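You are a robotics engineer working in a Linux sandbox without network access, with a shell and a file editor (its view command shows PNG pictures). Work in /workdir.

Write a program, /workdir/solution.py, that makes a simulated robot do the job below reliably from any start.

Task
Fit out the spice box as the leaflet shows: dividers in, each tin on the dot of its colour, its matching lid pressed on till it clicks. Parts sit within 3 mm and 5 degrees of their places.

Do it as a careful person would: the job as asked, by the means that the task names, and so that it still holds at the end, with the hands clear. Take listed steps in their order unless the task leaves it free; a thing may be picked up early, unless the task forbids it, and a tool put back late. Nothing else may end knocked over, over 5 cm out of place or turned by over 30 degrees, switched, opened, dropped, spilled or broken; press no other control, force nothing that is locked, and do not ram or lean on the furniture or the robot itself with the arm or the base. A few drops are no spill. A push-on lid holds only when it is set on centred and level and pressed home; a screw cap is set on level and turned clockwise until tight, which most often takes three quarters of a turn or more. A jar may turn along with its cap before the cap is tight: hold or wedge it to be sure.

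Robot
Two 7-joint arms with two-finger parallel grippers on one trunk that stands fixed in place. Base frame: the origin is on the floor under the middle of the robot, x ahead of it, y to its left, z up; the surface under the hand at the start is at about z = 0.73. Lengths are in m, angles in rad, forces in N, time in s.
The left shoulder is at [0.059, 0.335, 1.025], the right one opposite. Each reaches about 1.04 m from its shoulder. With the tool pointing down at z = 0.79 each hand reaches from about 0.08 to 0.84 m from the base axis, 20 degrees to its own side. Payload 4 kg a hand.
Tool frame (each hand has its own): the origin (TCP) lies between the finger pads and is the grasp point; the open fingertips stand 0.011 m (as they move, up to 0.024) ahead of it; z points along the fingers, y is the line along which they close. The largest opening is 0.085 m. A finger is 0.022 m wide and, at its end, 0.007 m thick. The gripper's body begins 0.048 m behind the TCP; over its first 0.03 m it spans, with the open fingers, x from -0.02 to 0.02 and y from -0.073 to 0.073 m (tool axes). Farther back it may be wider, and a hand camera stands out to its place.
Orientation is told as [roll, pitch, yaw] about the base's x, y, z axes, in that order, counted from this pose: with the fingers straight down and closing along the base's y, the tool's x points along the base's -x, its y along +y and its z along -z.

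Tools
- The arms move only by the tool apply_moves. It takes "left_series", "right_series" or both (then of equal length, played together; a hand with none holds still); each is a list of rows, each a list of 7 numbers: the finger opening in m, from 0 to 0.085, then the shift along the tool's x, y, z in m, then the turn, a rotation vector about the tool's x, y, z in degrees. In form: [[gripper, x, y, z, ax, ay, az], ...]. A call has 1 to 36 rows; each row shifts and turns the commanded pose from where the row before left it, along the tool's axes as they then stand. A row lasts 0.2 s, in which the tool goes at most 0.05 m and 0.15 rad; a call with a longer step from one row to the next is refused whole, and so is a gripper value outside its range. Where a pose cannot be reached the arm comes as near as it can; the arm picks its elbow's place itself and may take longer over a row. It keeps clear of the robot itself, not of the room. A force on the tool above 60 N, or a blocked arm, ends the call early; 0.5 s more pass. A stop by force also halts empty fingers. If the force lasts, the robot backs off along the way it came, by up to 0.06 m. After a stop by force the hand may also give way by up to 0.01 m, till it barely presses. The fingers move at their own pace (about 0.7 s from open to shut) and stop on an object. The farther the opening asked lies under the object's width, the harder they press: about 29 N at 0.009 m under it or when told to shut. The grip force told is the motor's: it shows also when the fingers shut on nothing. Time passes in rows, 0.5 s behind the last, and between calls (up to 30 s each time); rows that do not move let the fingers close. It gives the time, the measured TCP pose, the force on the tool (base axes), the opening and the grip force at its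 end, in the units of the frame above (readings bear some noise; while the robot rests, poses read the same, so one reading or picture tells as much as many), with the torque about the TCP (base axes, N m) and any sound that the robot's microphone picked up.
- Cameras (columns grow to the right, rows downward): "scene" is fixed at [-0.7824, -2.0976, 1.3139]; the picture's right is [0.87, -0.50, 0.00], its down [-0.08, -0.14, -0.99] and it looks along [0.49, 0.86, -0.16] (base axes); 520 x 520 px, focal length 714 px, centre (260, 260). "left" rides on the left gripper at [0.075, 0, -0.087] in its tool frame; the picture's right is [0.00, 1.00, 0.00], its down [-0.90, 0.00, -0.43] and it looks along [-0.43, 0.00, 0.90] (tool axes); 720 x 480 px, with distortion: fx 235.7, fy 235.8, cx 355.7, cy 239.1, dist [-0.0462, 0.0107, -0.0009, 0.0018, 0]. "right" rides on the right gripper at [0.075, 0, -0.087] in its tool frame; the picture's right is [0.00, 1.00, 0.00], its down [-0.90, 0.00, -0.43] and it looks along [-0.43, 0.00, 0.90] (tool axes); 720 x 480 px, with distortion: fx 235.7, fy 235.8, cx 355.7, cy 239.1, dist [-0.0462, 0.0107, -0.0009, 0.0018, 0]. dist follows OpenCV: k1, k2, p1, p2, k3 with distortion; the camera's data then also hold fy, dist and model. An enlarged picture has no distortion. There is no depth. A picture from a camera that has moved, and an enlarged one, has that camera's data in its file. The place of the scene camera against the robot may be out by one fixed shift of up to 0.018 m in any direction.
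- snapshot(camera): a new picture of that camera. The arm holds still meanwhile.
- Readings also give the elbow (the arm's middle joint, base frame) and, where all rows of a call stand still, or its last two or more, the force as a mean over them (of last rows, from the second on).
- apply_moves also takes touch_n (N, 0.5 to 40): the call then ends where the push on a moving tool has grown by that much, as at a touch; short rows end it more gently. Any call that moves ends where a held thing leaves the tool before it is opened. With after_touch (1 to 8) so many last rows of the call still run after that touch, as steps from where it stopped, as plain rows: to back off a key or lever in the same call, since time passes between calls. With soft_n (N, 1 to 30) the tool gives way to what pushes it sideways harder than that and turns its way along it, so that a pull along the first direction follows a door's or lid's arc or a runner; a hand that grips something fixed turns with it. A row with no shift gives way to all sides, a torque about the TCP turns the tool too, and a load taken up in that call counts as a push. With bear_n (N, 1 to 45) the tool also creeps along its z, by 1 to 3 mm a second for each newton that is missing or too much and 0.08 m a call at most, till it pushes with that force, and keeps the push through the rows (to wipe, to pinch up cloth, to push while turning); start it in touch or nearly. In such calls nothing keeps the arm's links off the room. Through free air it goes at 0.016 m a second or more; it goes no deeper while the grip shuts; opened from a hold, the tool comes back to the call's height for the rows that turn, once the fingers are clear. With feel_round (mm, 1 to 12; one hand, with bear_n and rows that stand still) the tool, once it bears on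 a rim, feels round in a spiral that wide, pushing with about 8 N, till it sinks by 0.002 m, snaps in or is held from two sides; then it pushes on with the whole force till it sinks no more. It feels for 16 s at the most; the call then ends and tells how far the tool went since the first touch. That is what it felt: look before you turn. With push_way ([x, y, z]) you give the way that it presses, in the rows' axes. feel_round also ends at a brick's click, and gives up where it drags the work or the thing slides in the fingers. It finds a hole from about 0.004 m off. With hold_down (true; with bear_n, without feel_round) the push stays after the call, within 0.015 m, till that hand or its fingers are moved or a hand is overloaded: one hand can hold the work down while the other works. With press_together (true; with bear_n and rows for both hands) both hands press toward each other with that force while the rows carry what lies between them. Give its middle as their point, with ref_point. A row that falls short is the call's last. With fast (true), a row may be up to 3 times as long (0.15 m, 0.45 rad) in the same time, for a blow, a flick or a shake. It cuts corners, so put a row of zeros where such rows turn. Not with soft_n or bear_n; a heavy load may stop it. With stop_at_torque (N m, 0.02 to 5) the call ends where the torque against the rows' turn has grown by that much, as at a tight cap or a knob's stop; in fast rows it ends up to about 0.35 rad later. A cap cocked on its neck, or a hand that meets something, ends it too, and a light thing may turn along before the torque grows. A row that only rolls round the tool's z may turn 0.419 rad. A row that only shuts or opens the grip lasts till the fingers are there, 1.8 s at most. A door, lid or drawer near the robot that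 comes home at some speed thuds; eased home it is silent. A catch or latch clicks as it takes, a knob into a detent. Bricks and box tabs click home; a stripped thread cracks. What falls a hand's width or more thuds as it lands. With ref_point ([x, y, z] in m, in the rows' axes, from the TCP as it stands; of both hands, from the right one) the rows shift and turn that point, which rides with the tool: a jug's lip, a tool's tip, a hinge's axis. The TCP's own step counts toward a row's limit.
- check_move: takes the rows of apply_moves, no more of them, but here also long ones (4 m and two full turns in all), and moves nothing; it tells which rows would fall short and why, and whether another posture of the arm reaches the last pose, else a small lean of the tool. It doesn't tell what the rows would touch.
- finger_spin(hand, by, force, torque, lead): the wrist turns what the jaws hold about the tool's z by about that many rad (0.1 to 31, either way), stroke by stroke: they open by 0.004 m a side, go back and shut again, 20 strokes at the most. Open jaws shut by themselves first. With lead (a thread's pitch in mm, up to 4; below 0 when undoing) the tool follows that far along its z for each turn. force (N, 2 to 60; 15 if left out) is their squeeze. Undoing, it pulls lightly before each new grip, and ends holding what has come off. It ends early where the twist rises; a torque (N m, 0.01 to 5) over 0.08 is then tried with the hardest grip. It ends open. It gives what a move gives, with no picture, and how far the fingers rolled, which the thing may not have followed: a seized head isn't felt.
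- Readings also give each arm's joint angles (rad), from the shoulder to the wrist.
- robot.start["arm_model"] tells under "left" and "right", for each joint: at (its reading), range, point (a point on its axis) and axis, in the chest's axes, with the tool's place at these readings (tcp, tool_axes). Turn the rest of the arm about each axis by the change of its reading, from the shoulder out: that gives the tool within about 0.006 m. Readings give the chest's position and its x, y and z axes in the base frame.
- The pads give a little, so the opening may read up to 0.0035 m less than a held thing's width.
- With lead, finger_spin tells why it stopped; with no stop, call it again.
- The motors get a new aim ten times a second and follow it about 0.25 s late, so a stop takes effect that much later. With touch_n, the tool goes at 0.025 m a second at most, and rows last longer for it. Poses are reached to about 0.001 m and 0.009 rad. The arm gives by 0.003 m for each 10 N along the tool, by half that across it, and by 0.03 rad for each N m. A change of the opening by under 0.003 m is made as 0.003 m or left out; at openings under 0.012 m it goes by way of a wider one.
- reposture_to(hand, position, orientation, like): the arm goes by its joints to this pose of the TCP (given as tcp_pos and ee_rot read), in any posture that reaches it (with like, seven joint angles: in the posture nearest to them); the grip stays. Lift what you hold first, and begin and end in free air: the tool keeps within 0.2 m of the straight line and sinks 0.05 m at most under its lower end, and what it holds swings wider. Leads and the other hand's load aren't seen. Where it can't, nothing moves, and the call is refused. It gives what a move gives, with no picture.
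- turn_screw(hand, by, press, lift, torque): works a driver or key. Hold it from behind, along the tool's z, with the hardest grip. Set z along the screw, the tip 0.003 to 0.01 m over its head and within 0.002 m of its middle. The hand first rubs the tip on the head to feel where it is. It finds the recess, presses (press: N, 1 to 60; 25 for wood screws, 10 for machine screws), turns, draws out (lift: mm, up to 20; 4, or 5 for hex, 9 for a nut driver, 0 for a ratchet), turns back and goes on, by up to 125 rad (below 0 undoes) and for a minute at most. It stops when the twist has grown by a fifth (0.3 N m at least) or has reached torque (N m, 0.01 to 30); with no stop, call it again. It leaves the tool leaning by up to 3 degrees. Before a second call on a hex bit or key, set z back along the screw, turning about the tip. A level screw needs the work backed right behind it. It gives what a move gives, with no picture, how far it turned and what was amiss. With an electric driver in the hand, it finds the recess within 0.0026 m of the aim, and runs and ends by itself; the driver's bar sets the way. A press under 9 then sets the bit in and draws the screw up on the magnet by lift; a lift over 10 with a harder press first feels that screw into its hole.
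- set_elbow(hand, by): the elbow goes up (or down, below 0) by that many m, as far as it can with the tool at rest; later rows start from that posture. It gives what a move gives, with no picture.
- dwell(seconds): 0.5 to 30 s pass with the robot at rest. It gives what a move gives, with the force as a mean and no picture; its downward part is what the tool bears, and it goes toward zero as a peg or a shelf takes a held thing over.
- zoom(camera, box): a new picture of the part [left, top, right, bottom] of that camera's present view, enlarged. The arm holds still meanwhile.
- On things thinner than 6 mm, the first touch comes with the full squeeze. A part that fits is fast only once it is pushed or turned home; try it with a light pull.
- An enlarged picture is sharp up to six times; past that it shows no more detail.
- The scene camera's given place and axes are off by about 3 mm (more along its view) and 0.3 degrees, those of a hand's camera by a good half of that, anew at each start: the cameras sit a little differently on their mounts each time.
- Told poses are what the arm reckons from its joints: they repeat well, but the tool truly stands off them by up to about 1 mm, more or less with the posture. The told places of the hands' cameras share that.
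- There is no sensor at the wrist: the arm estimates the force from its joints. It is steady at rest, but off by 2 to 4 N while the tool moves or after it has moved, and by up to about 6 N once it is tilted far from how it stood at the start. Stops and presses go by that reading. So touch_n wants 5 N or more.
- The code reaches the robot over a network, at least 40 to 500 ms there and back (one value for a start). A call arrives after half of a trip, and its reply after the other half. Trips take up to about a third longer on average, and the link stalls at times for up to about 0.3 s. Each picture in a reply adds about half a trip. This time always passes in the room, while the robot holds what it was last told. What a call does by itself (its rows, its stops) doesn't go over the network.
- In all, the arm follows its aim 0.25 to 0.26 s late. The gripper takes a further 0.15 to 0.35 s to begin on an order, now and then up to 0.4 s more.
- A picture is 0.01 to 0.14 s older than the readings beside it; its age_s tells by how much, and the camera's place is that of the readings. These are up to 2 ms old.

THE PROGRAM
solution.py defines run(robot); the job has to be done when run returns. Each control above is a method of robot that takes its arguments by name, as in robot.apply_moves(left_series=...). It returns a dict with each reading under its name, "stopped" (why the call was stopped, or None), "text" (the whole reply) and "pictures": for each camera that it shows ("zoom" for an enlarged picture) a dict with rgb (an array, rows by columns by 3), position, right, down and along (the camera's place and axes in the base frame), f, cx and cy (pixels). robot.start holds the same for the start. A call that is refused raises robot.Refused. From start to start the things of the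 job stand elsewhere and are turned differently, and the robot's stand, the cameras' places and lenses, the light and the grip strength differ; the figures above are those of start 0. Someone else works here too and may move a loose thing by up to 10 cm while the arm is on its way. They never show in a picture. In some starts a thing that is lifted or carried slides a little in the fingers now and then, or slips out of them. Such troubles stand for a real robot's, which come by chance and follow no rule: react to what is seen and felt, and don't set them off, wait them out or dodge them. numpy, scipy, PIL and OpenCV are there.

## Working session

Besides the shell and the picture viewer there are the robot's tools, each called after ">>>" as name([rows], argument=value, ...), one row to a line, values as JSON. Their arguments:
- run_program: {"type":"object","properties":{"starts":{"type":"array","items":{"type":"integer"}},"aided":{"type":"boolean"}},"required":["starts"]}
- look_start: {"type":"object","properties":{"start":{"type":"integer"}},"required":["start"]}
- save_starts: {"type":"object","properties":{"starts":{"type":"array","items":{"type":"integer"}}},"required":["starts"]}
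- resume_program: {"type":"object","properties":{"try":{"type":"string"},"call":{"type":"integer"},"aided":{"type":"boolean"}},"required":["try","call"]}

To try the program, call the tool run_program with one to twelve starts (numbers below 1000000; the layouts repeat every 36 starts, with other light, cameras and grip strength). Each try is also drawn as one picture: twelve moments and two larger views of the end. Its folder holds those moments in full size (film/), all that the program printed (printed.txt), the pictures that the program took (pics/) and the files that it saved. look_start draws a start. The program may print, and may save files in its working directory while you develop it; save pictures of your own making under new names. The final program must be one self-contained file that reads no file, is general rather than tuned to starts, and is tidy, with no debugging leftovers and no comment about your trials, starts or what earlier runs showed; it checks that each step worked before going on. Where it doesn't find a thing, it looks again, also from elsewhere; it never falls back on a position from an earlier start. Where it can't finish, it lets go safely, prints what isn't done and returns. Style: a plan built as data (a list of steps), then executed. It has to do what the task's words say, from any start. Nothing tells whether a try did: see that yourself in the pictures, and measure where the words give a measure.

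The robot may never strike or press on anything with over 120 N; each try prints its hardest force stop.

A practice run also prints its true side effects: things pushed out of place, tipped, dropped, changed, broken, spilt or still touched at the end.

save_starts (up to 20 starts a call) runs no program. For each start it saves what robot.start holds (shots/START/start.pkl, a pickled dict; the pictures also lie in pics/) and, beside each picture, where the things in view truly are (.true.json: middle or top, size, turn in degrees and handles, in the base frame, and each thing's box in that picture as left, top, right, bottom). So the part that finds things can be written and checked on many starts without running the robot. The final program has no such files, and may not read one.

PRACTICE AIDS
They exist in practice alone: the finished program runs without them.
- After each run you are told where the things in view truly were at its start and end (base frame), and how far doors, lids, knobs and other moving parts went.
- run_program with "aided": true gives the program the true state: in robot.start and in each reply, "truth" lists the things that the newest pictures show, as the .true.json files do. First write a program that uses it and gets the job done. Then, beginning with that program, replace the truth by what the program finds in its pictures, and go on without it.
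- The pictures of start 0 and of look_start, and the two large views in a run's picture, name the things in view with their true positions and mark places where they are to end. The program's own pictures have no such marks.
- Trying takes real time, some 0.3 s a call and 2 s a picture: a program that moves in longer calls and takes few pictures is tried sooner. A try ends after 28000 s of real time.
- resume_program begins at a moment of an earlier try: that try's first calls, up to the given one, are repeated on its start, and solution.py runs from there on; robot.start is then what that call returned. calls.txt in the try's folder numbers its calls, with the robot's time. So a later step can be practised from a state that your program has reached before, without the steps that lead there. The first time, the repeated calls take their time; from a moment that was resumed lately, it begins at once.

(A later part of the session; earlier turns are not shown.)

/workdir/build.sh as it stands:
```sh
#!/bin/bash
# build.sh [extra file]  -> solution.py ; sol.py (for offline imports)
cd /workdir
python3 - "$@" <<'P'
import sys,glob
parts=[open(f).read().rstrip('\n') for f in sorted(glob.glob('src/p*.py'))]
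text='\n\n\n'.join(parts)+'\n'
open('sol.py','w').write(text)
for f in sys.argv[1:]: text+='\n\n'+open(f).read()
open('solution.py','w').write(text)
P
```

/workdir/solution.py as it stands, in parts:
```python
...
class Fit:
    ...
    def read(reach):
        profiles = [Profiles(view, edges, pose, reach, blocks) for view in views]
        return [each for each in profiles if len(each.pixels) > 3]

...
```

```bash
cd /workdir && cat src/p4_arm.py src/p5_plan.py
```

```text
# ---------------------------------------------------------------- the arms

class Setback(Exception):
    """A move or a check did not go as it should."""


class Lost(Setback):
    """A setback after which it is no longer known where things are."""


def tool_axes(spin, roll=0.0, pitch=0.0):
    """The tool pointing down, leaning by a roll and a pitch, then turned about the vertical."""
    return turn(roll, pitch, spin) @ TOOL_DOWN


def tool_angles(pose):
    """Spin, roll and pitch."""
    return np.roll(Rotation.from_matrix(pose.R @ TOOL_DOWN).as_euler("xyz"), 1)


def leans(pose):
    return pose.R[2, 2] > -math.cos(4 * DEG)


class Hand:
    """One arm with its gripper and camera.  goal is the pose it was last told, pose the one it reads."""

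    def __init__(self, robot, side):
        self.robot, self.side = robot, side
        self.mirror = 1 if side == "left" else -1
        self.shoulder = SHOULDER * [1, self.mirror, 1]
        self.camera = robot.start["pictures"][side]
        self.optics, self.offset, self.sounds = Optics(), np.zeros(3), ""
        self.take_in(robot.start)
        self.goal, self.grip = self.pose, FULL_OPENING

    def take_in(self, reply):
        position, angles, self.opening, force, joints = (
            reply[f"{self.side}_{name}"] for name in ("tcp_pos", "ee_rot", "gripper_width", "wrist_force", "joint angles"))
        self.pose = Pose(position + self.offset, turn(*angles) @ TOOL_DOWN)
        self.force, self.wrist_angle = np.array(force), self.mirror * joints[6]
        self.sounds += " ".join(line for line in reply["text"].splitlines() if line.startswith("heard"))

    def bearing(self, point):
        return math.atan2(*(point - self.shoulder)[1::-1])

    def stretch(self, pose):
        return np.linalg.norm(pose([0, 0, -WRIST_TO_TCP]) - self.shoulder)

    def wrist_turn(self, pose):
        """About how far the last joint is turned at this pose."""
        return wrap(self.bearing(pose([0, 0, -WRIST_TO_TCP])) - math.pi - (pose @ Pose(R=TOOL_DOWN)).yaw)

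    def reaches(self, *poses):
        return all(WRIST_RANGE[0] < self.stretch(pose) < WRIST_RANGE[1] and abs(self.wrist_turn(pose)) < WRIST_TURN
                   for pose in poses)

    def stance(self, pose, wrist_angle=0.0):
        """Position, spin, roll and pitch, with the spin counted so that the last joint is nearest to this angle."""
        spin, roll, pitch = tool_angles(pose)
        middle = self.bearing(pose([0, 0, -WRIST_TO_TCP])) - math.pi - wrist_angle
        return np.r_[pose.p, middle + wrap(spin - middle), roll, pitch]

    def leaning_out(self, point, spin):
        """The tool at this point, leaning out from the shoulder as much as its reach needs."""
        sideways = turn(yaw=self.bearing(point))[:, 1]
        for lean in np.arange(0, 60 * DEG, 2 * DEG):
            pose = Pose(point, Rotation.from_rotvec(-lean * sideways).as_matrix() @ tool_axes(spin))
            if self.stretch(pose) < WRIST_RANGE[1] - 0.01:
                break
        return pose

    def way_to(self, target):
        """A leaning tool does its turning well within reach."""
        def drawn_in(pose):
            out = (pose.p - self.shoulder) * [1, 1, 0]
            return pose.shifted(out * min(0, 0.45 / np.linalg.norm(out) - 1))

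        turning = abs(self.stance(target)[3] - self.stance(self.goal, self.wrist_angle)[3]) > 30 * DEG
        return [drawn_in(self.goal), drawn_in(target), target] if turning and (leans(self.goal) or leans(target)) else [target]

    def rows(self, targets, step, turn_step=TURN_STEP):
        """Rows that lead from the goal through the targets."""
        rows, at, start = [], self.goal, self.stance(self.goal, self.wrist_angle)
        for end in map(self.stance, targets):
            change = end - start
            count = math.ceil(max(np.linalg.norm(change[:3]) / step, np.linalg.norm(change[3:]) / turn_step, 1))
            for stance in np.linspace(start, end, count + 1)[1:]:
                pose = Pose(stance[:3], tool_axes(*stance[3:]))
                row, at = at.inverse() @ pose, pose
                rows.append([self.grip, *row.p.tolist(), *Rotation.from_matrix(row.R).as_rotvec(degrees=True).tolist()])
            start = end
        return rows

    def can_follow(self, *targets):
        reply = self.robot.check_move(**{f"{self.side}_series": self.rows(targets, 0.2, 0.5)})
        return "fall short" not in reply["text"]

    def play(self, *targets, step=0.045, rest=0, **guards):
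        """Goes through the targets and rests for some rows; tells why it ended early, if it did."""
        rows = self.rows(targets, step) + [[self.grip, 0, 0, 0, 0, 0, 0]] * rest
        for first in range(0, len(rows), 36):
            reply = self.robot.apply_moves(**{f"{self.side}_series": rows[first:first + 36]}, **guards)
            self.take_in(reply)
            why = reply["stopped"] or ("a pose was out of reach" if "out of reach" in reply["text"] else None)
            if why:
                self.goal = self.pose
                return why
        self.goal = targets[-1] if targets else self.goal
        return None

    def move(self, *targets, **how):
        why = self.play(*targets, **how)
        if why:
            raise Setback(why)

    def lower(self, depth, step, touch=6):
        """Goes straight down, but no farther than to a touch; tells whether there was one."""
        return bool(self.play(self.goal.shifted(-depth * UP), step=step, touch_n=touch))

    def settle(self, target, points, tolerance):
        """Works off the joints' friction until these points of the tool stand over their places."""
        for _ in range(5):
            if np.linalg.norm((target(points) - self.pose(points))[:, :2], axis=1).max() < tolerance:
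                return
            twist = Rotation.from_matrix(target.R @ self.pose.R.T).as_rotvec()
            middle = points.mean(0)
            axes = Rotation.from_rotvec(0.6 * twist).as_matrix() @ self.goal.R
            place = self.goal(middle) + 0.7 * (target(middle) - self.pose(middle))
            self.move(Pose(place - axes @ middle, axes), rest=2)

        self.grip = float(np.clip(opening, 0, FULL_OPENING))
        self.move(rest=3)

    def look(self, points=None):
        """A picture of the whole view, or an enlarged one of the part of it that holds these points."""
        if points is None:
            picture = self.robot.snapshot(camera=self.side)["pictures"][self.side]
        else:
            full = np.array(self.camera["rgb"].shape[1::-1])
            lens = Lens(self.camera, self.pose @ CAMERA_IN_TOOL, self.opening, self.optics)
            pixels = np.clip(lens.project(points)[0], 0, full)
            middle = (pixels.max(0) + pixels.min(0)) / 2
            half = np.clip(np.max((pixels.max(0) - middle + 20) / full), 0.1, 0.5) * full
            middle = np.clip(middle, half, full - half)
            box = np.rint([*(middle - half), *(middle + half)]).astype(int).tolist()
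            picture = self.robot.zoom(camera=self.side, box=box)["pictures"]["zoom"]
        view = View(picture, self.opening, self.optics)
        self.offset = self.offset + view.tool.p - self.pose.p
        self.pose = view.tool
        return view
# ---------------------------------------------------------------- the plan

@dataclass(frozen=True)
class Step:
    """A part, and where it goes in the frame of the box."""
    kind: str
    colour: str
    spot: tuple
    yaw: float = 0.0

    def __str__(self):
        return str(Thing(self.kind, Pose(), self.colour))

    @property
    def home(self):
        height = SIZES[self.kind][2]
        top = SIZES["tin"][2] + LID_ABOVE_TIN if self.kind == "lid" else height
        return Pose([*self.spot, BOX_FLOOR + top - height / 2], turn(yaw=self.yaw))


PLAN = [Step("long", "", (0, 0)),
        *(Step("short", "", (slot * CELL_PITCH, 0), math.pi / 2) for slot in (-1, 0, 1)),
        *(Step("tin", colour, tuple(dot)) for colour, dot in DOTS.items()),
        *(Step("lid", colour, tuple(dot)) for colour, dot in DOTS.items())]

HOVER = 0.10                                        # the hand travels and looks from this far over its grasps
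GRIP_DEPTH = {"long": 17 * MM, "short": 17 * MM, "tin": 20 * MM, "lid": 11.5 * MM}
GRIP_ALONG = {"long": (0, -29 * MM, 29 * MM), "short": (28 * MM, -28 * MM), "tin": (0,), "lid": (0,)}
RELEASE = 8 * MM
PITCHES = np.array([0, 6, -6, 12, -12, 18, -18, 24, -24, 30, -30, 36, -36, 42, -42]) * DEG
ROLLS = np.array([0, 3, -3, 6, -6, 9, -9, 12, -12, 16, -16]) * DEG


def above(pose):
    return pose.shifted(HOVER * UP)


def lies_flat(thing):
    return thing.kind in DIVIDERS and thing.pose.tilt > 45 * DEG


def alike_poses(kind, pose):
    """The poses in which a part is the same as in this one."""
    return [Pose(pose.p, turn(yaw=yaw) @ pose.R) for yaw in np.arange(0, 360, 15 if kind in ROUND else 180) * DEG]


@dataclass
class Grasp:
    cost: float
    tool: Pose
    width: float
    opening: float


class Table:
    """What stands where: the box with the parts fitted into it, the loose parts, and the rest."""

    def __init__(self):
        self.box, self.rack, self.clutter = None, None, None
        self.loose, self.fitted = [], {}

    def things(self, without=()):
        inside = [Thing(step.kind, self.box.pose @ pose, step.colour) for step, pose in self.fitted.items()
                  if step not in without]
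        return [thing for thing in [self.box, self.rack, *inside, *self.loose] if thing and thing not in without]

    def missing(self, kind, load=None):
        """The colours of the parts of this kind that are neither in the box nor in the hand."""
        colours = [step.colour for step in PLAN if step.kind == kind and step not in self.fitted]
        if load and load.kind == kind:
            colours.remove(load.colour)
        return colours

    def find(self, views, load):
        """Finds the loose parts afresh; tells whether all are there."""
        self.loose = []
        self.rack = next((Thing("rack", pose) for pose in find_block(views, "rack")), None)
        for kind in ("lid", "tin"):
            self.loose += find_round(views, kind, self.missing(kind, load), self.things())
        for kind in DIVIDERS:
            self.loose += find_dividers(views, kind, len(self.missing(kind, load)), self.things())
        self.clutter = Clutter(views, self.things())
        return len(self.loose) + len(self.fitted) + bool(load) == len(PLAN)

    def crowding(self, points, blocks, roomy=7 * MM):
        """A cost for coming near other things; there is no going through the known ones."""
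        gap = min([block.gap(points).min() for block in blocks] + [roomy])
        if gap < 0.8 * MM:
            return math.inf
        return (3 * (roomy - gap) + max(0, roomy + 6 * MM - self.clutter.gap(points).min())) / MM

    def blocks_near(self, point, without=()):
        return [block for thing in self.things(without) for block in thing.blocks() if block.gap(point) < 0.2]

    def ranked(self, hand, grasps, without):
        """The grasps that the hand can reach and has room for, the best first."""
        grasps = [grasp for grasp in grasps if hand.reaches(grasp.tool, above(grasp.tool))]
        blocks = self.blocks_near(grasps[0].tool.p, without) if grasps else []
        for grasp in grasps:
            grasp.cost += self.crowding(grasp.tool(hand_outline(grasp.opening)), blocks)
            grasp.cost += 0.6 * hand.wrist_turn(grasp.tool) ** 2
        return sorted((grasp for grasp in grasps if grasp.cost < math.inf), key=lambda grasp: grasp.cost)

    def grasp_at(self, thing, spin, along, roll, pitch):
        """The tool's pose with the pads on the top of a part, and the fingertips clear of what it rests in."""
        half = np.abs(turn(yaw=-thing.pose.yaw) @ thing.pose.R).round() @ SIZES[thing.kind] / 2
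        depth, axes = min(GRIP_DEPTH[thing.kind], 2 * half[2]), tool_axes(spin, roll, pitch)
        middle = thing.pose.p + turn(yaw=spin) @ [-along, 0, half[2] - depth / 2]
        tool = Pose(middle + axes[:, 2] * (depth / 2 - fingertip(2 * half[1])), axes)
        floor = max([TABLE_Z] + [thing.pose.p[2] + thing.body.half[2] for thing in (self.box, self.rack)
                                 if thing and thing.body.gap([*middle[:2], thing.pose.p[2]]) < -5 * MM])
        lowest = tool(hand_outline(2 * half[1]))[:, 2].min()
        return tool.shifted(max(0, floor + 1.8 * MM - lowest) * UP), 2 * half[1]

    def grasps(self, hand, thing, without):
        length = SIZES[thing.kind][0]
        alongs = np.arange(14 * MM - length / 2, length / 2 - 10 * MM, 8 * MM) if lies_flat(thing) else GRIP_ALONG[thing.kind]
        grasps = []
        for pose, (rank, along) in itertools.product(alike_poses(thing.kind, thing.pose), enumerate(alongs)):
            leans_tried = itertools.product([0] if thing.kind in ROUND else ROLLS, PITCHES)
            for roll, pitch in sorted(leans_tried, key=lambda lean: 2 * abs(lean[0]) + abs(lean[1])):
                tool, width = self.grasp_at(thing, pose.yaw, along, roll, pitch)
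                if hand.reaches(tool, above(tool)):
                    cost = (2 * abs(roll) + abs(pitch)) / DEG + (0.2 * abs(along) / MM if lies_flat(thing) else 12 * rank)
                    grasps += [Grasp(cost + extra, tool, width, width + gap) for gap, extra in ((16 * MM, 0), (7 * MM, 12))]
                    break
        return self.ranked(hand, grasps, without)

    def free_places(self, thing, near):
        """Poses on the bare table, standing upright with room all round, the best first."""
        points = grid(PARKING_AREA, 0.02, TABLE_Z + SIZES[thing.kind][2] / 2).reshape(-1, 3)
        reach = SIZES[thing.kind][0] / 2 - SIZES[thing.kind][1] / 2
        blocks, places = [block for other in self.things([thing]) for block in other.blocks()], []
        for yaw in np.arange(0, math.pi, math.pi if thing.kind in ROUND else math.pi / 8):
            spine = points[:, None] + np.linspace(-reach, reach, 13)[:, None] * turn(yaw=yaw)[:, 0]
            spine[..., 2] = TABLE_Z + 4 * MM
            gaps = np.min([block.gap(spine) for block in blocks] + [self.box.body.gap(spine), self.clutter.gap(spine)], axis=(0, 2))
            gaps -= SIZES[thing.kind][1] / 2
            costs = 8 * np.maximum(0.05 - gaps, 0) + 0.5 * np.linalg.norm(points - near, axis=1)
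            places += [(cost, Pose(point, turn(yaw=yaw))) for cost, point, gap in zip(costs, points, gaps) if gap > 0.02]
        return [pose for _, pose in sorted(places, key=lambda place: place[0])]


PARKING_AREA = (0.32, 0.66, -0.10, 0.78)
```

```bash
cd /workdir && cat src/p6_job.py dbg.py
```

```text
# ---------------------------------------------------------------- the job

RIGHT_PARK = Pose([0.30, -0.42, 1.08], tool_axes(-70 * DEG))
SURVEY_Z = 0.945
SURVEYS = [[(x, y, -90 * DEG) for row, y in enumerate((0.74, 0.52, 0.30, 0.08, -0.14)) for x in (0.40, 0.58, 0.76)[::(-1) ** row]],
           [(x, y, -180 * DEG) for row, y in enumerate((-0.06, 0.14, 0.34, 0.54, 0.74)) for x in (0.68, 0.52, 0.36)[::(-1) ** row]]]
SLIDE_SPAN = np.array([10 * MM, 0.3 * MM, 14 * MM, 0, 14 * DEG, 0])
PRESS_LIMIT = 40
TRIES = 6


@dataclass
class Load:
    """A part in a hand: its pose in the tool's frame as reckoned, and as the camera shows it."""
    thing: Thing
    width: float
    held: Pose
    shown: Pose = None


class Job:
    def __init__(self, robot):
        self.hand, self.helper = Hand(robot, "left"), Hand(robot, "right")
        self.table, self.load, self.calibrated = Table(), None, False

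    # ------------------------------------------------------------ looking

    def look(self, points=None):
        view = self.hand.look(points)
        if self.load:
            view.load = Thing(self.load.thing.kind, view.tool @ self.load.held).body
        return view

    def look_from(self, pose, points=None):
        self.hand.move(*self.hand.way_to(pose), rest=2)
        return self.look(points)

    def calibrate(self):
        box, views = self.table.box, []
        for spin, height in ((-90, 0.20), (-180, 0.28), (-270, 0.20), (-225, 0.24)):
            eye = np.r_[box.pose.p[:2], TABLE_Z + height + 0.01]
            pose = self.hand.leaning_out(eye - tool_axes(spin * DEG) @ CAMERA_IN_TOOL.p, spin * DEG)
            views.append(self.look_from(pose, box.body.corners()))
        calibrate(views, box)
        self.calibrated = True

    def survey(self):
        """Looks the table over, and again from elsewhere if something isn't found."""
        table, views = self.table, []
        if not self.load:
            self.hand.grip = FULL_OPENING
        for stops in SURVEYS:
            views += [self.look_from(self.hand.leaning_out(np.array([x, y, SURVEY_Z]), spin)) for x, y, spin in stops]
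            self.hand.optics.table = table_tint(views)
            box = find_box(views, table.box)
            if box:
                table.box = box
                if not self.calibrated:
                    self.calibrate()
                if table.find(views, self.load and self.load.thing):
                    return
        if not table.box:
            raise Setback("the box is nowhere in sight")

    def sight(self, thing, span, without):
        """Fits a thing where it is thought to be, in an enlarged picture."""
        edges = SHAPES[thing.kind]
        view = self.look(Block(thing.pose, thing.body.half + span[:3].max(), thing.body.round).corners())
        return fit([view], edges, thing.pose, span, self.table.things(without), passes=3)

    def locate(self, thing, without=(), shift=8 * MM):
        yaw = 0 if thing.kind in ROUND else shift / SIZES[thing.kind][0]
        found = self.sight(thing, level_span(thing.pose, shift, shift, yaw), without)
        if found.support("top") < 0.5:
            raise Lost(f"the {thing} is not where it was")
        thing.pose = found.pose
        return found

    # ------------------------------------------------------------ taking and holding

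    def first_within_reach(self, hand, grasps):
        return next((grasp for grasp in grasps[:8] if hand.can_follow(*hand.way_to(above(grasp.tool)), grasp.tool)), None)

    def take(self, thing, without):
        """Grips a part and lifts it."""
        hand = self.hand
        grasp = self.first_within_reach(hand, self.table.grasps(hand, thing, without))
        if not grasp:
            raise Setback(f"there is no room to grip the {thing}")
        hand.grip = grasp.opening
        hand.move(*hand.way_to(above(grasp.tool)), rest=2)
        before = thing.pose
        self.locate(thing, without)
        tool = thing.pose @ before.inverse() @ grasp.tool
        self.reach_down(hand, tool, SIZES[thing.kind][2] + 6 * MM if thing.kind != "tin" else 0.03)
        hand.set_grip(grasp.width - 12 * MM)
        self.table.loose = [other for other in self.table.loose if other is not thing]
        self.load = Load(thing, grasp.width, self.squared(hand.pose.inverse() @ thing.pose, thing))
        if not self.holds():
            raise Lost(f"the fingers did not close on the {thing}")
        if not lies_flat(thing):
            self.learn_load()
        hand.move(hand.goal.shifted(15 * MM * UP), step=5 * MM)
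        hand.move(above(tool))

    def reach_down(self, hand, tool, care):
        """Brings the open fingers down round a part, feeling its way over the last stretch."""
        hand.move(tool.shifted(max(care, 0.06) * UP), rest=1)
        hand.settle(tool.shifted(max(care, 0.06) * UP), hand_outline(hand.grip)[:20], 1.0 * MM)
        touched = hand.lower(max(care, 0.06), step=5 * MM)
        if touched and hand.pose.p[2] > tool.p[2] + 2 * MM or abs(hand.opening - hand.grip) > 3 * MM:
            raise Lost("the fingers met something on their way down")

    @staticmethod
    def squared(held, thing):
        """The pads centre a part and set its faces square to them."""
        if thing.kind in ROUND:
            across = held.R.T @ [0, 1, 0]
            held = held @ Pose(R=turn(yaw=math.atan2(-across[0], across[1])))
        axis = held.R[:, np.argmax(np.abs(held.R[1]))]
        twist = Rotation.from_rotvec(np.cross(axis, [0, np.sign(axis[1]), 0])).as_matrix()
        return Pose(held.p * [1, 0, 1], twist @ held.R)

    def holds(self):
        return abs(self.hand.opening - self.load.width + MM) < 3 * MM

    def look_at_load(self):
        thing = Thing(self.load.thing.kind, self.hand.pose @ self.load.held)
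        return self.hand.look(Block(thing.pose, thing.body.half + 5 * MM, thing.body.round).corners())

    def learn_load(self):
        """Notes how a part that has just been gripped looks in the fingers."""
        load, view = self.load, self.look_at_load()
        edges, yaw = SHAPES[load.thing.kind], DEG if load.thing.kind in DIVIDERS else 0
        found = fit([view], edges, view.tool @ load.held, (2 * MM, 1.5 * MM, 0.8 * MM, 0, 0.4 * DEG, yaw))
        load.shown = view.tool.inverse() @ found.pose
        offset = load.held.inverse() @ load.shown
        if found.support() < 0.5:
            raise Lost(f"the {load.thing} does not sit in the fingers as it should")
        load.held = load.held @ Pose(offset.p * [0, 1, 0], turn(yaw=offset.yaw))

    def check_load(self):
        """Follows any slide of the part in the fingers."""
        load = self.load
        if not self.holds():
            raise Lost(f"the {load.thing} has slipped out of the fingers")
        view = self.look_at_load()
        kept, slid = (fit([view], SHAPES[load.thing.kind], view.tool @ load.shown, span, passes=3)
                      for span in (SLIDE_SPAN * 0.01, SLIDE_SPAN))
        if slid.even_support() > kept.even_support() + 0.1:
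            shown = view.tool.inverse() @ slid.pose
            load.held, load.shown = shown @ load.shown.inverse() @ load.held, shown

    # ------------------------------------------------------------ putting down

    def placing(self, hand, load, target, without=()):
        """The best of the tool's poses that put the load at this pose, or at one like it."""
        grasps = [Grasp(0.3 * abs(hand.stance(tool)[3] - hand.stance(hand.goal)[3]), tool, load.width, load.width + RELEASE)
                  for tool in (pose @ load.held.inverse() for pose in alike_poses(load.thing.kind, target))]
        grasp = self.first_within_reach(hand, self.table.ranked(hand, grasps, without))
        return grasp and grasp.tool

    def let_go(self, hand, load):
        hand.set_grip(load.width + RELEASE)
        self.load = None
        hand.move(hand.goal.shifted(0.025 * UP), step=8 * MM)
        hand.move(hand.goal.shifted((HOVER - 0.025) * UP), rest=1)

    def park(self, hand, load, near):
        """Stands the load on a free place of the table."""
        for place in self.table.free_places(load.thing, near)[:400]:
            tool = self.hand.reaches(Pose(place.p + 0.13 * UP, tool_axes(math.pi))) and self.placing(hand, load, place)
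            if tool:
                break
        else:
            raise Setback(f"there is no free place for the {load.thing}")
        hand.move(*hand.way_to(above(tool)), tool.shifted(0.06 * UP), rest=1)
        hand.lower(0.04, step=5 * MM) or hand.lower(0.028, step=2 * MM)
        load.thing.pose = tool @ load.held
        self.table.loose.append(load.thing)
        self.let_go(hand, load)

    def target(self, step):
        """Where the part must go, as seen from over that place: a lid on its tin, the rest in the box."""
        table = self.table
        if step.kind != "lid":
            self.locate(table.box, shift=5 * MM)
            return table.box.pose @ step.home
        under = Step("tin", step.colour, step.spot)
        tin = Thing("tin", table.box.pose @ table.fitted[under], step.colour)
        self.locate(tin, [under], shift=5 * MM)
        table.fitted[under] = table.box.pose.inverse() @ tin.pose
        return Pose([*tin.pose.p[:2], (table.box.pose @ step.home).p[2] + LID_SNAP], table.box.pose.R)

    def set_in(self, step):
        """Sets the load into its place and lets it go; tells whether the hand had room for that."""
        hand, load = self.hand, self.load
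        entry = 10 * MM if step.kind == "lid" else SIZES["long"][2]
        for _ in range(4):
            self.check_load()
            tool = self.placing(hand, load, self.table.box.pose @ step.home)
            if not tool:
                return False
            hand.move(*hand.way_to(above(tool)), rest=2)
            target = self.target(step)
            target = min(alike_poses(step.kind, target), key=lambda pose: abs(wrap(pose.yaw - (tool @ load.held).yaw)))
            self.check_load()
            tool = target @ load.held.inverse()
            near = tool.shifted((entry + 4 * MM) * UP)
            hand.move(near, rest=2)
            foot = load.held(SIZES[step.kind] / 2 * [[1, 0, -1], [-1, 0, -1]])
            hand.settle(near, foot, (0.7 if step.kind == "tin" else 0.45) * MM)
            hand.lower(entry + 8 * MM, step=2.5 * MM)
            if hand.pose(load.held.p)[2] < target.p[2] + 2 * MM and self.holds():
                self.table.fitted[step] = self.table.box.pose.inverse() @ target
                self.let_go(hand, load)
                return True
            hand.move(hand.goal.shifted(entry * UP), step=8 * MM)
            hand.move(above(tool))
        raise Setback(f"the {step} does not go into its place")

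    def press(self, point):
        """Presses on a point with the shut fingertips until it clicks; tells whether it did."""
        hand = self.hand
        hand.grip = 0.0
        spin = tool_angles(hand.goal)[0]
        start = Pose(point + (fingertip(0) + 5 * MM) * UP, tool_axes(spin))
        hand.move(above(start).shifted(-0.05 * UP), rest=3)
        hand.move(start, rest=2)
        hand.settle(start, np.array([[0, 0, fingertip(0)]]), 1.5 * MM)
        rest_force = hand.force[2]
        hand.lower(9 * MM, step=2 * MM, touch=5)
        start, spot = hand.goal, hand.pose([0, 0, fingertip(0)])
        inward = -turn(yaw=hand.bearing(point))[:, 0]
        for _ in range(14):
            if "snap" in hand.sounds or hand.force[2] - rest_force > PRESS_LIMIT:
                break
            drift = (hand.pose([0, 0, fingertip(0)]) - spot) * [1, 1, 0]
            hand.move(hand.goal.shifted(3.5 * MM * (0.14 * inward - UP) - drift), rest=2)
        hand.move(start, start.shifted(3 * MM * UP), step=4 * MM)
        hand.move(start.shifted(0.085 * UP), rest=1)
        return "snap" in hand.sounds

    def misplacement(self, step):
        """How far a fitted part is seen to sit from its place."""
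        table = self.table
        thing = Thing(step.kind, table.box.pose @ table.fitted[step], step.colour)
        span = level_span(thing.pose, 6 * MM, 6 * MM) if step.kind in ROUND else np.array([MM, MM, 5 * MM, 0, 2 * DEG, 0])
        found = self.sight(thing, span, [step])
        if found.support("top") < 0.5:
            return math.inf
        table.fitted[step] = table.box.pose.inverse() @ found.pose
        ends = SIZES[step.kind] / 2 * [[1, 0, 0], [-1, 0, 0]] * (step.kind in DIVIDERS)
        home = min(alike_poses(step.kind, step.home), key=lambda pose: abs(wrap(pose.yaw - table.fitted[step].yaw)))
        return np.linalg.norm(table.fitted[step](ends) - home(ends), axis=1).max()

    # ------------------------------------------------------------ the steps

    def fetch(self, step):
        """Takes the part for a step into the hand."""
        parts = [thing for thing in self.table.loose if (thing.kind, thing.colour) == (step.kind, step.colour)]
        if not parts:
            raise Lost(f"the {step} is nowhere in sight")
        thing = min(parts, key=lambda part: lies_flat(part) + np.linalg.norm(part.pose.p - self.table.box.pose.p))
        self.take(thing, [thing])

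    def fit_part(self, step):
        if not self.load:
            self.fetch(step)
        self.hand.sounds = ""
        if not self.set_in(step):
            self.park(self.hand, self.load, self.table.box.pose.p)
            raise Setback(f"the {step} needs another grip")
        if step.kind == "lid":
            if not self.press((self.table.box.pose @ self.table.fitted[step])([0, 0, SIZES["lid"][2] / 2])):
                raise Setback(f"the {step} did not click")
            self.table.fitted[step].p[2] = step.home.p[2]
        self.misplacement(step)

    def carry_out(self, step):
        lost = not self.table.clutter
        for _ in range(TRIES):
            try:
                if lost:
                    self.survey()
                self.fit_part(step)
                return True
            except Setback as setback:
                print(f"{step}: {setback}")
                if step in self.table.fitted:
                    return False
                lost = isinstance(setback, Lost) or bool(self.load and not self.holds())
                self.back_off()
        return False

    def back_off(self):
        """Lets go of what isn't held well, and gets the hand up into free air."""
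        hand = self.hand
        if self.load and (not self.holds() or not self.load.shown):
            hand.set_grip(max(hand.opening, self.load.width) + RELEASE)
            self.load = None
        rise = TABLE_Z + HOVER + 0.03 - hand.pose.p[2]
        hand.goal = hand.pose
        if rise > 0:
            hand.play(hand.goal.shifted(rise * UP), step=0.02)

    def run(self):
        self.helper.play(RIGHT_PARK)
        for number, step in enumerate(PLAN):
            if not self.carry_out(step):
                print("Not done:", ", ".join(map(str, PLAN[number:])))
                break


def run(robot):
    Job(robot).run()
# ---- development log
import pickle, time, sys
np.set_printoptions(precision=2, suppress=True, linewidth=200)
LOG=open('log.txt','w'); CALLS=[0]; CLOCK=[0]; PICS=[0]
def log(*a): print(f'[{CALLS[0]} {CLOCK[0]:.0f}s]',*a,file=LOG,flush=True)
class Spy:
    def __init__(s,r): s.r=r; s.start=r.start; s.Refused=r.Refused
    def __getattr__(s,n):
        f=getattr(s.r,n)
        def call(**k):
            d=f(**k); CALLS[0]+=1; CLOCK[0]=d.get('clock',CLOCK[0]); PICS[0]+=len(d.get('pictures') or {})
            news=[l for l in d['text'].split('\n') if not l.startswith(('left_','right_','chest','clock')) and 'joints allow' not in l and 'every row' not in l and 'changed by as much' not in l]
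            if news and n not in('zoom','snapshot'): log('   NEWS',n,str(news)[:260])
            return d
        return call
def pp(P): return f'{P.p*1000} rpy{Rotation.from_matrix(P.R).as_euler("xyz",degrees=True)}'
def wrapm(cls,name,before=None,after=None):
    f=getattr(cls,name)
    def g(self,*a,**k):
        st=before(self,*a,**k) if before else None
        try: r=f(self,*a,**k)
        except Setback as e:
            if name in('fit_part','survey'): log('SETBACK',type(e).__name__,e)
            raise
        if after: after(self,r,st,*a,**k)
        return r
    setattr(cls,name,g)
_fit=fit
def fit(views,edges,pose,span,others=(),passes=2):
    r=_fit(views,edges,pose,span,others,passes)
    who=sys._getframe(1).f_code.co_name
    if len(views)==1 and not who.startswith('find'):
        e=pose.inverse()@r.pose; kind=[k for k,v in SHAPES.items() if v is edges][0]
        log(f'   fit {who} {kind} pic{PICS[0]-1} d={e.p*1000} r={Rotation.from_matrix(e.R).as_rotvec(degrees=True)} sup={r.support():.2f} top={r.support("top"):.2f} even={r.even_support():.2f} n={sum(len(p.pixels) for p in r.profiles)}')
        FITS.append(dict(pic=PICS[0]-1,who=who,kind=kind,pose=(pose.p,pose.R),out=(r.pose.p,r.pose.R),span=span,opening=views[0].opening,others=[(t.kind,t.pose.p,t.pose.R,t.colour) for t in others],
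            load=views[0].load and (views[0].load.pose.p,views[0].load.pose.R,views[0].load.half,views[0].load.round),mount=(views[0].optics.mount.p,views[0].optics.mount.R),table=views[0].optics.table))
    return r
FITS=[]
def _found(s,r,st,views,load):
    log('found',r,len(s.loose),'box',pp(s.box.pose),'mount',pp(views[0].optics.mount),'table',views[0].optics.table)
    log('   ',' '.join(f'{t.colour[:3]}{t.kind[0]}{"F" if t.pose.tilt>.7 else ""}({t.pose.p[0]*1000:.0f},{t.pose.p[1]*1000:.0f})' for t in s.loose))
    for d in DEBUG: print('      cand',d[0],np.round(d[1]*1000),np.hstack(d[2:]),file=LOG)
    DEBUG.clear()
wrapm(Table,'find',after=_found)
wrapm(Job,'survey',before=lambda s:log('survey from pic',PICS[0]))
wrapm(Job,'fit_part',before=lambda s,step:log('==',step))
wrapm(Job,'first_within_reach',after=lambda s,r,st,h,g:log('   choice',len(g),r and f'cost {r.cost:.1f} at {r.tool.p*1000} ang {tool_angles(r.tool)/DEG} open {r.opening*1000:.0f}'))
wrapm(Job,'misplacement',after=lambda s,r,st,step:log(f'   MISPLACED {step} {r*1000:.2f}',(s.table.fitted[step].p-step.home.p)*1000))
wrapm(Job,'park',before=lambda s,h,l,n:log('   park',l.thing))
wrapm(Hand,'lower',after=lambda s,r,st,depth,**k:log(f'   lower {depth*1000:.0f} touched={r} went={(st[2]-s.pose.p[2])*1000:.1f} drift={(s.pose.p-st)[:2]*1000} F={s.force} w={s.opening*1000:.1f}/{s.grip*1000:.1f}'),before=lambda s,*a,**k:s.pose.p.copy())
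wrapm(Hand,'settle',before=lambda s,*a:CALLS[0],after=lambda s,r,st,t,pts,tol:log(f'   settle n={CALLS[0]-st} err={np.linalg.norm((t(pts)-s.pose(pts))[:,:2],axis=1).max()*1000:.2f} dz={(s.pose.p-t.p)[2]*1000:.1f}'))
wrapm(Hand,'set_grip',after=lambda s,r,st,o:log(f'   grip {o*1000:.0f} -> {s.opening*1000:.1f}'))
def _mv(s,r,st,*a,**k):
    if sys._getframe(2).f_code.co_name=='press' and k.get('rest')==2: log('      press tip',s.pose([0,0,fingertip(0)])*1000,'F',s.force)
wrapm(Hand,'move',after=_mv)
def run(robot):
    t0=time.time()
    try: Job(Spy(robot)).run()
    finally: log('end; real',round(time.time()-t0),'pics',PICS[0]); pickle.dump(FITS,open('fits.pkl','wb'))
```

```bash
cd /workdir && ./build.sh dbg.py && python3 -c "import ast;ast.parse(open('solution.py').read())"
```

```text
(no output)
```

>>> run_program(starts=[1])

```text
start 1: the program ran to its end; ended at 486 s after 359 calls; force stops 0; side effects: sb cross1 is still touched; picture: runs/011_start1/film.png
truly, at the start (base frame, m): spice box middle [0.565, 0.29, 0.754], turned -90.0 degrees; long divider middle [0.681, 0.3, 0.754], turned -90.0 degrees; short divider middle [0.721, 0.374, 0.754], turned -90.0 degrees; short divider middle [0.721, 0.226, 0.754], turned -90.0 degrees; short divider middle [0.729, 0.05, 0.746], turned 81.0 degrees; red tin middle [0.618, 0.582, 0.759], turned 154.0 degrees; yellow tin middle [0.593, 0.676, 0.759], turned 32.0 degrees; green tin middle [0.403, 0.34, 0.759], turned 145.0 degrees; blue tin middle [0.577, 0.478, 0.759], turned -97.0 degrees; orange tin middle [0.74, 0.482, 0.759], turned 100.0 degrees; black tin middle [0.324, 0.673, 0.759], turned -100.0 degrees; white tin middle [0.339, 0.461, 0.759], turned -27.0 degrees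; purple tin middle [0.498, 0.665, 0.759], turned -157.0 degrees; red lid middle [0.494, 0.069, 0.737], turned 23.0 degrees; yellow lid middle [0.626, 0.109, 0.737], turned -117.0 degrees; green lid middle [0.633, -0.086, 0.737], turned 143.0 degrees
truly, at the end (base frame, m): spice box middle [0.565, 0.29, 0.754], turned -90.0 degrees; long divider middle [0.565, 0.29, 0.762], turned -90.0 degrees; short divider middle [0.721, 0.374, 0.754], turned -90.0 degrees; short divider middle [0.563, 0.348, 0.871], turned 1.0 degrees; short divider middle [0.729, 0.05, 0.746], turned 81.0 degrees; red tin middle [0.618, 0.582, 0.759], turned 154.0 degrees; green tin middle [0.403, 0.34, 0.759], turned 145.0 degrees; blue tin middle [0.577, 0.478, 0.759], turned -97.0 degrees; orange tin middle [0.74, 0.482, 0.759], turned 100.0 degrees; white tin middle [0.339, 0.461, 0.759], turned -27.0 degrees; red lid middle [0.494, 0.069, 0.737], turned 23.0 degrees; yellow lid middle [0.626, 0.109, 0.737], turned -117.0 degrees; green lid middle [0.633, -0.086, 0.737], turned 143.0 degrees; blue lid middle [0.335, 0.209, 0.737], turned 66.0 degrees; orange lid middle [0.385, 0.046, 0.737], turned -40.0 degrees; black lid middle [0.407, -0.038, 0.737], turned 175.0 degrees
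short divider: the short divider does not go into its place
short divider: the short divider does not go into its place
short divider: the short divider does not go into its place
short divider: the short divider does not go into its place
short divider: the short divider does not go into its place
short divider: the short divider does not go into its place
Not done: short divider, short divider, short divider, blue tin, green tin, yellow tin, red tin, purple tin, white tin, black tin, orange tin, blue lid, green lid, yellow lid, red lid, purple lid, white lid, black lid, orange lid
```

```bash
cd /workdir && grep -v cand runs/011_start1/log.txt | cut -c1-220 | head -90
```

```text
[1 3s] survey from pic 0
[39 60s] found True 20 box [563.95 289.93 754.  ] rpy[  0.     0.   -89.72] mount [-0.68  0.04 -2.13] rpy[ 0.11 -0.08 -0.04] table [5.27 0.36 0.08]
[39 60s]     purl(544,-17) blul(333,209) grel(631,-86) redl(492,69) yell(625,109) blal(405,-38) whil(659,15) oral(383,46) blut(575,477) redt(616,581) orat(739,482) blat(322,672) gret(401,339) purt(497,665) yelt(591,675) 
[39 60s] == long divider
[40 60s]    choice 12 cost 12.4 at [679.32 299.83 777.47] ang [90.  0.  0.] open 24
[42 78s]    fit sight long pic19 d=[ 0.12 -0.51  0.  ] r=[ 0.  0. -0.] sup=0.81 top=1.00 even=0.75 n=168
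[44 80s]    settle n=1 err=0.44 dz=1.1
[45 84s]    lower 60 touched=False went=60.4 drift=[-0.3 -0.5] F=[ 0.  -1.1 -0.1] w=23.9/24.0
[46 86s]    grip -4 -> 8.0
[47 86s]    fit learn_load long pic20 d=[-1.35  0.13  0.44] r=[ 0.    0.04 -0.23] sup=0.84 top=1.00 even=0.86 n=81
[50 89s]    fit <genexpr> long pic21 d=[ 0.03 -0.    0.02] r=[-0.    0.06  0.  ] sup=0.83 top=1.00 even=0.85 n=81
[50 89s]    fit <genexpr> long pic21 d=[0.23 0.   0.02] r=[-0.   -0.43  0.  ] sup=0.89 top=1.00 even=0.90 n=81
[51 89s]    choice 2 cost 1.3 at [564.08 290.   786.03] ang [90.5  0.   0. ] open 16
[53 91s]    fit sight box pic22 d=[-0.1  -0.01  0.  ] r=[ 0.    0.   -0.04] sup=1.00 top=1.00 even=1.00 n=305
[54 91s]    fit <genexpr> long pic23 d=[ 0.04 -0.    0.01] r=[-0.    0.08  0.  ] sup=0.85 top=0.97 even=0.86 n=81
[54 91s]    fit <genexpr> long pic23 d=[ 0.43  0.02 -0.11] r=[-0.   -0.75  0.  ] sup=0.84 top=0.97 even=0.85 n=81
[60 100s]    settle n=5 err=0.53 dz=0.8
[61 104s]    lower 40 touched=True went=37.0 drift=[ 0.3 -0.4] F=[ 0.2 -1.9  0.2] w=8.0/0.0
[62 106s]    grip 16 -> 16.3
[65 109s]    fit sight long pic24 d=[ 0.11 -0.14 -1.35] r=[ 0.    1.37 -0.  ] sup=0.81 top=0.96 even=0.86 n=158
[65 109s]    MISPLACED long divider 4.12 [-0.11  0.14 -1.35]
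[65 109s] == short divider
[66 109s]    choice 8 cost 12.2 at [719.67 197.57 777.47] ang [90.06  0.    0.  ] open 24
[68 112s]    fit sight short pic25 d=[-0.1  -0.33  0.  ] r=[ 0.    0.   -0.05] sup=0.97 top=1.00 even=0.80 n=66
[70 114s]    settle n=1 err=0.26 dz=0.6
[71 118s]    lower 60 touched=False went=60.5 drift=[0.1 0.2] F=[-0.2 -0.5 -0.9] w=24.4/24.0
[72 120s]    grip -4 -> 8.0
[73 120s]    fit learn_load short pic26 d=[ 1.14 -0.01  1.35] r=[ 0.    0.39 -0.26] sup=0.89 top=1.00 even=0.68 n=50
[76 123s]    fit <genexpr> short pic27 d=[-0.05  0.    0.02] r=[0.   0.08 0.  ] sup=0.88 top=1.00 even=0.67 n=50
[76 123s]    fit <genexpr> short pic27 d=[-2.69 -0.04  7.64] r=[ 0.   -3.96 -0.  ] sup=1.00 top=1.00 even=1.00 n=52
[77 123s]    choice 1 cost 0.5 at [587.91 348.2  779.96] ang [-179.5     0.02    3.84] open 16
[79 128s]    fit sight box pic28 d=[ 0.16 -0.2   0.  ] r=[0.   0.   0.08] sup=0.87 top=0.55 even=0.78 n=314
[80 128s]    fit <genexpr> short pic29 d=[ 0.05  0.   -0.01] r=[ 0.   -0.04  0.  ] sup=0.92 top=1.00 even=0.87 n=52
[80 128s]    fit <genexpr> short pic29 d=[-2.98  0.02 -1.84] r=[  0.   -13.13   0.  ] sup=0.88 top=0.90 even=0.86 n=24
[82 131s]    settle n=1 err=0.40 dz=0.1
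[83 134s]    lower 40 touched=True went=19.0 drift=[ 0.6 -0.4] F=[ 0.8 -1.9  1.3] w=8.0/0.0
[86 137s]    fit <genexpr> short pic30 d=[ 0.08  0.   -0.  ] r=[0. 0. 0.] sup=0.37 top=0.38 even=0.27 n=52
[86 137s]    fit <genexpr> short pic30 d=[ 0.13  0.1  -2.62] r=[  0.   -13.14  -0.  ] sup=0.91 top=1.00 even=0.90 n=23
[87 137s]    choice 1 cost 0.0 at [582.7  348.15 787.87] ang [-179.41    0.08   16.98] open 16
[89 140s]    fit sight box pic31 d=[ 0.27 -0.74  0.  ] r=[0.   0.   0.03] sup=0.99 top=0.98 even=0.99 n=252
[90 140s]    fit <genexpr> short pic32 d=[-0.04  0.   -0.03] r=[ 0.   -0.03  0.  ] sup=0.74 top=1.00 even=0.71 n=23
[90 140s]    fit <genexpr> short pic32 d=[-3.71  0.    4.76] r=[ 0.   -9.15 -0.  ] sup=0.92 top=0.80 even=0.93 n=24
[91 142s]    settle n=0 err=0.40 dz=2.1
[92 146s]    lower 40 touched=True went=24.6 drift=[ 0.3 -0.7] F=[-0.1 -2.   0.2] w=8.0/0.0
[95 148s]    fit <genexpr> short pic33 d=[ 0.02  0.   -0.01] r=[ 0.   -0.03 -0.  ] sup=0.29 top=0.60 even=0.26 n=24
[95 148s]    fit <genexpr> short pic33 d=[ 1.11 -0.01 -6.5 ] r=[ 0.   -7.69 -0.  ] sup=0.79 top=0.75 even=0.79 n=24
[96 148s]    choice 1 cost 7.1 at [572.01 347.82 793.71] ang [-179.34    0.18   33.81] open 16
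[98 150s]    fit sight box pic34 d=[ 0.08 -0.52  0.  ] r=[0.   0.   0.06] sup=0.99 top=0.99 even=0.99 n=167
[99 150s]    fit <genexpr> short pic35 d=[-0.08 -0.    0.08] r=[ 0.   -0.01 -0.  ] sup=0.54 top=0.80 even=0.52 n=26
[99 150s]    fit <genexpr> short pic35 d=[ 2.87 -0.03 -1.56] r=[ 0.    4.05 -0.  ] sup=0.88 top=1.00 even=0.88 n=24
[103 157s]    settle n=3 err=0.35 dz=-0.9
[104 161s]    lower 40 touched=True went=31.4 drift=[ 0.5 -0.2] F=[ 0.5 -1.3  0.3] w=8.0/0.0
[107 164s]    fit <genexpr> short pic36 d=[ 0.09 -0.   -0.08] r=[ 0.    0.06 -0.  ] sup=0.75 top=1.00 even=0.75 n=24
[107 164s]    fit <genexpr> short pic36 d=[-0.06  0.02 -1.31] r=[0.  0.2 0. ] sup=0.79 top=1.00 even=0.79 n=24
[108 164s]    choice 1 cost 0.0 at [576.53 347.76 794.28] ang [-179.3     0.15   29.77] open 16
[110 166s]    fit sight box pic37 d=[-0.1   0.23  0.  ] r=[ 0.    0.   -0.04] sup=0.98 top=0.94 even=0.97 n=191
[111 166s]    fit <genexpr> short pic38 d=[ 0.1  -0.   -0.04] r=[ 0.    0.02 -0.  ] sup=0.75 top=1.00 even=0.75 n=24
[111 166s]    fit <genexpr> short pic38 d=[0.27 0.01 0.07] r=[ 0.   -0.91 -0.  ] sup=0.79 top=1.00 even=0.79 n=24
[113 169s]    settle n=1 err=0.11 dz=-0.3
[114 173s]    lower 40 touched=True went=31.7 drift=[ 0.2 -0.2] F=[ 0.2 -1.5  0.1] w=8.0/0.0
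[116 176s] SETBACK Setback the short divider does not go into its place
[116 176s] == short divider
[117 176s]    fit <genexpr> short pic39 d=[ 0.1  -0.   -0.04] r=[ 0.    0.02 -0.  ] sup=0.79 top=1.00 even=0.79 n=24
[117 176s]    fit <genexpr> short pic39 d=[0.2  0.01 0.  ] r=[ 0.   -0.44 -0.  ] sup=0.79 top=1.00 even=0.79 n=24
[118 176s]    choice 1 cost 0.0 at [576.8  347.85 794.28] ang [-179.34    0.15   29.77] open 16
[120 178s]    fit sight box pic40 d=[ 0.08 -0.31  0.  ] r=[0.   0.   0.01] sup=0.98 top=0.96 even=0.98 n=186
[121 178s]    fit <genexpr> short pic41 d=[ 0.1  -0.   -0.04] r=[ 0.    0.01 -0.  ] sup=0.71 top=1.00 even=0.71 n=24
[121 178s]    fit <genexpr> short pic41 d=[0.28 0.01 0.03] r=[ 0.  -1.1 -0. ] sup=0.79 top=1.00 even=0.79 n=24
[124 183s]    settle n=2 err=0.14 dz=-0.3
[125 187s]    lower 40 touched=True went=31.5 drift=[ 0.1 -0.1] F=[-0.4 -1.4  0.3] w=8.0/0.0
[128 190s]    fit <genexpr> short pic42 d=[ 0.1  -0.   -0.05] r=[0.   0.02 0.  ] sup=0.82 top=1.00 even=0.82 n=24
[128 190s]    fit <genexpr> short pic42 d=[ 0.11 -0.   -0.76] r=[ 0.   -0.57 -0.  ] sup=0.82 top=1.00 even=0.82 n=24
[129 190s]    choice 1 cost 0.0 at [576.49 347.78 794.28] ang [-179.34    0.15   29.77] open 16
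[131 192s]    fit sight box pic43 d=[0.08 0.39 0.  ] r=[ 0.    0.   -0.01] sup=0.99 top=0.97 even=0.99 n=190
[132 192s]    fit <genexpr> short pic44 d=[ 0.08 -0.   -0.09] r=[ 0.    0.07 -0.  ] sup=0.71 top=1.00 even=0.71 n=24
[132 192s]    fit <genexpr> short pic44 d=[ 0.32  0.   -0.09] r=[ 0.   -1.53 -0.  ] sup=0.75 top=1.00 even=0.75 n=24
[134 196s]    settle n=1 err=0.41 dz=0.0
[135 200s]    lower 40 touched=True went=31.6 drift=[ 0.  -0.7] F=[ 0.1 -1.3 -0.2] w=8.0/0.0
[138 203s]    fit <genexpr> short pic45 d=[ 0.09 -0.   -0.06] r=[ 0.    0.04 -0.  ] sup=0.75 top=1.00 even=0.75 n=24
[138 203s]    fit <genexpr> short pic45 d=[-0.11  0.   -1.52] r=[ 0.    0.24 -0.  ] sup=0.83 top=1.00 even=0.83 n=24
[139 203s]    choice 1 cost 0.0 at [576.89 347.69 794.28] ang [-179.35    0.15   29.77] open 16
[141 205s]    fit sight box pic46 d=[ 0.   -0.34  0.  ] r=[ 0.    0.   -0.01] sup=0.99 top=0.97 even=0.99 n=190
[142 205s]    fit <genexpr> short pic47 d=[ 0.11 -0.   -0.02] r=[ 0.  0. -0.] sup=0.79 top=1.00 even=0.79 n=24
[142 205s]    fit <genexpr> short pic47 d=[ 0.2  -0.   -0.35] r=[ 0.   -0.86 -0.  ] sup=0.83 top=1.00 even=0.83 n=24
[148 214s]    settle n=5 err=0.77 dz=0.1
[149 218s]    lower 40 touched=True went=32.0 drift=[ 0.1 -0.3] F=[ 1.3 -1.8  0.8] w=8.0/0.0
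[152 221s]    fit <genexpr> short pic48 d=[ 0.05 -0.   -0.04] r=[ 0.    0.02 -0.  ] sup=0.75 top=1.00 even=0.75 n=24
[152 221s]    fit <genexpr> short pic48 d=[0.3  0.01 0.15] r=[-0.   -1.65  0.  ] sup=0.83 top=1.00 even=0.83 n=24
[153 221s]    choice 1 cost 0.0 at [576.56 347.69 794.28] ang [-179.35    0.15   29.77] open 16
[155 223s]    fit sight box pic49 d=[-0.09  0.25  0.  ] r=[0. 0. 0.] sup=0.98 top=0.94 even=0.97 n=191
```

```bash
cd /workdir && ls runs/011_start1/pics | head -60 | tr '\n' ' '; cat dev.py; cat mont.py
```

```text
000_left.json 000_left.png 000_right.json 000_right.png 000_scene.json 000_scene.png 004_left.json 004_left.png 006_left.json 006_left.png 008_left.json 008_left.png 011_left.json 011_left.png 013_left.json 013_left.png 016_left.json 016_left.png 018_left.json 018_left.png 020_left.json 020_left.png 023_left.json 023_left.png 025_left.json 025_left.png 027_left.json 027_left.png 030_left.json 030_left.png 032_left.json 032_left.png 035_left.json 035_left.png 037_left.json 037_left.png 040_zoom.json 040_zoom.png 042_zoom.json 042_zoom.png 045_zoom.json 045_zoom.png 047_zoom.json 047_zoom.png 051_zoom.json 051_zoom.png 058_zoom.json 058_zoom.png 061_zoom.json 061_zoom.png 065_zoom.json 065_zoom.png 066_zoom.json 066_zoom.png 079_zoom.json 079_zoom.png 083_zoom.json 083_zoom.png 089_zoom.json 089_zoom.png import pickle, numpy as np, cv2, glob
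from lib1 import proj_raw
def load(s): return pickle.load(open(glob.glob(f'runs/007_start{s}/survey.pkl')[0],'rb'))
def truth(pics):
    seen={}
    for p in pics:
        for t in p['truth'] or []: seen[(t['name'],tuple(t['centre']))]=t
    return list(seen.values())
def ortho(pic,z,x0,x1,y0,y1,res):
    xs=np.arange(x1,x0,-res); ys=np.arange(y1,y0,-res)
    X,Y=np.meshgrid(xs,ys,indexing='ij')
    P=np.c_[X.ravel(),Y.ravel(),np.full(X.size,z)]
    u=proj_raw(pic,P).reshape(*X.shape,2).astype(np.float32)
    return cv2.remap(pic['rgb'],u[...,0],u[...,1],cv2.INTER_LINEAR),u
def pk(f): return pickle.load(open(f,'rb'))
def overlay(fit_or_profiles,view=None,base=None):
    pr=getattr(fit_or_profiles,'profiles',fit_or_profiles); out=[]
    for e in pr:
        if view is not None and e.view is not view: continue
        im=e.view.data['rgb'][...,::-1].copy() if base is None else base
        off,st=e.peaks()
        for u,o,s in zip(e.pixels,off,st):
            good=abs(o)<max(.0005,1.1*e.grain) and s>0.25
            cv2.circle(im,(int(round(u[0]*16)),int(round(u[1]*16))),20,(0,255,0) if good else (255,0,255),-1,cv2.LINE_AA,4)
        out.append(im)
    return out
import sys, cv2, numpy as np
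def mont(files, out, cols=2, scale=1.0, labels=None):
    ims=[cv2.imread(f) if isinstance(f,str) else f for f in files]
    ims=[cv2.resize(i,None,fx=scale,fy=scale,interpolation=cv2.INTER_AREA if scale<1 else cv2.INTER_CUBIC) for i in ims]
    h=max(i.shape[0] for i in ims); w=max(i.shape[1] for i in ims)
    rows=(len(ims)+cols-1)//cols
    M=np.zeros((rows*h,cols*w,3),np.uint8)
    for k,i in enumerate(ims):
        r,c=divmod(k,cols); M[r*h:r*h+i.shape[0],c*w:c*w+i.shape[1]]=i
        if labels: cv2.putText(M,str(labels[k]),(c*w+5,r*h+18),0,0.6,(255,0,255),2)
    cv2.imwrite(out,M)
if __name__=='__main__':
    mont(sys.argv[4:],sys.argv[1],int(sys.argv[2]),float(sys.argv[3]),[f.split('/')[-1][:-4] for f in sys.argv[4:]])
```

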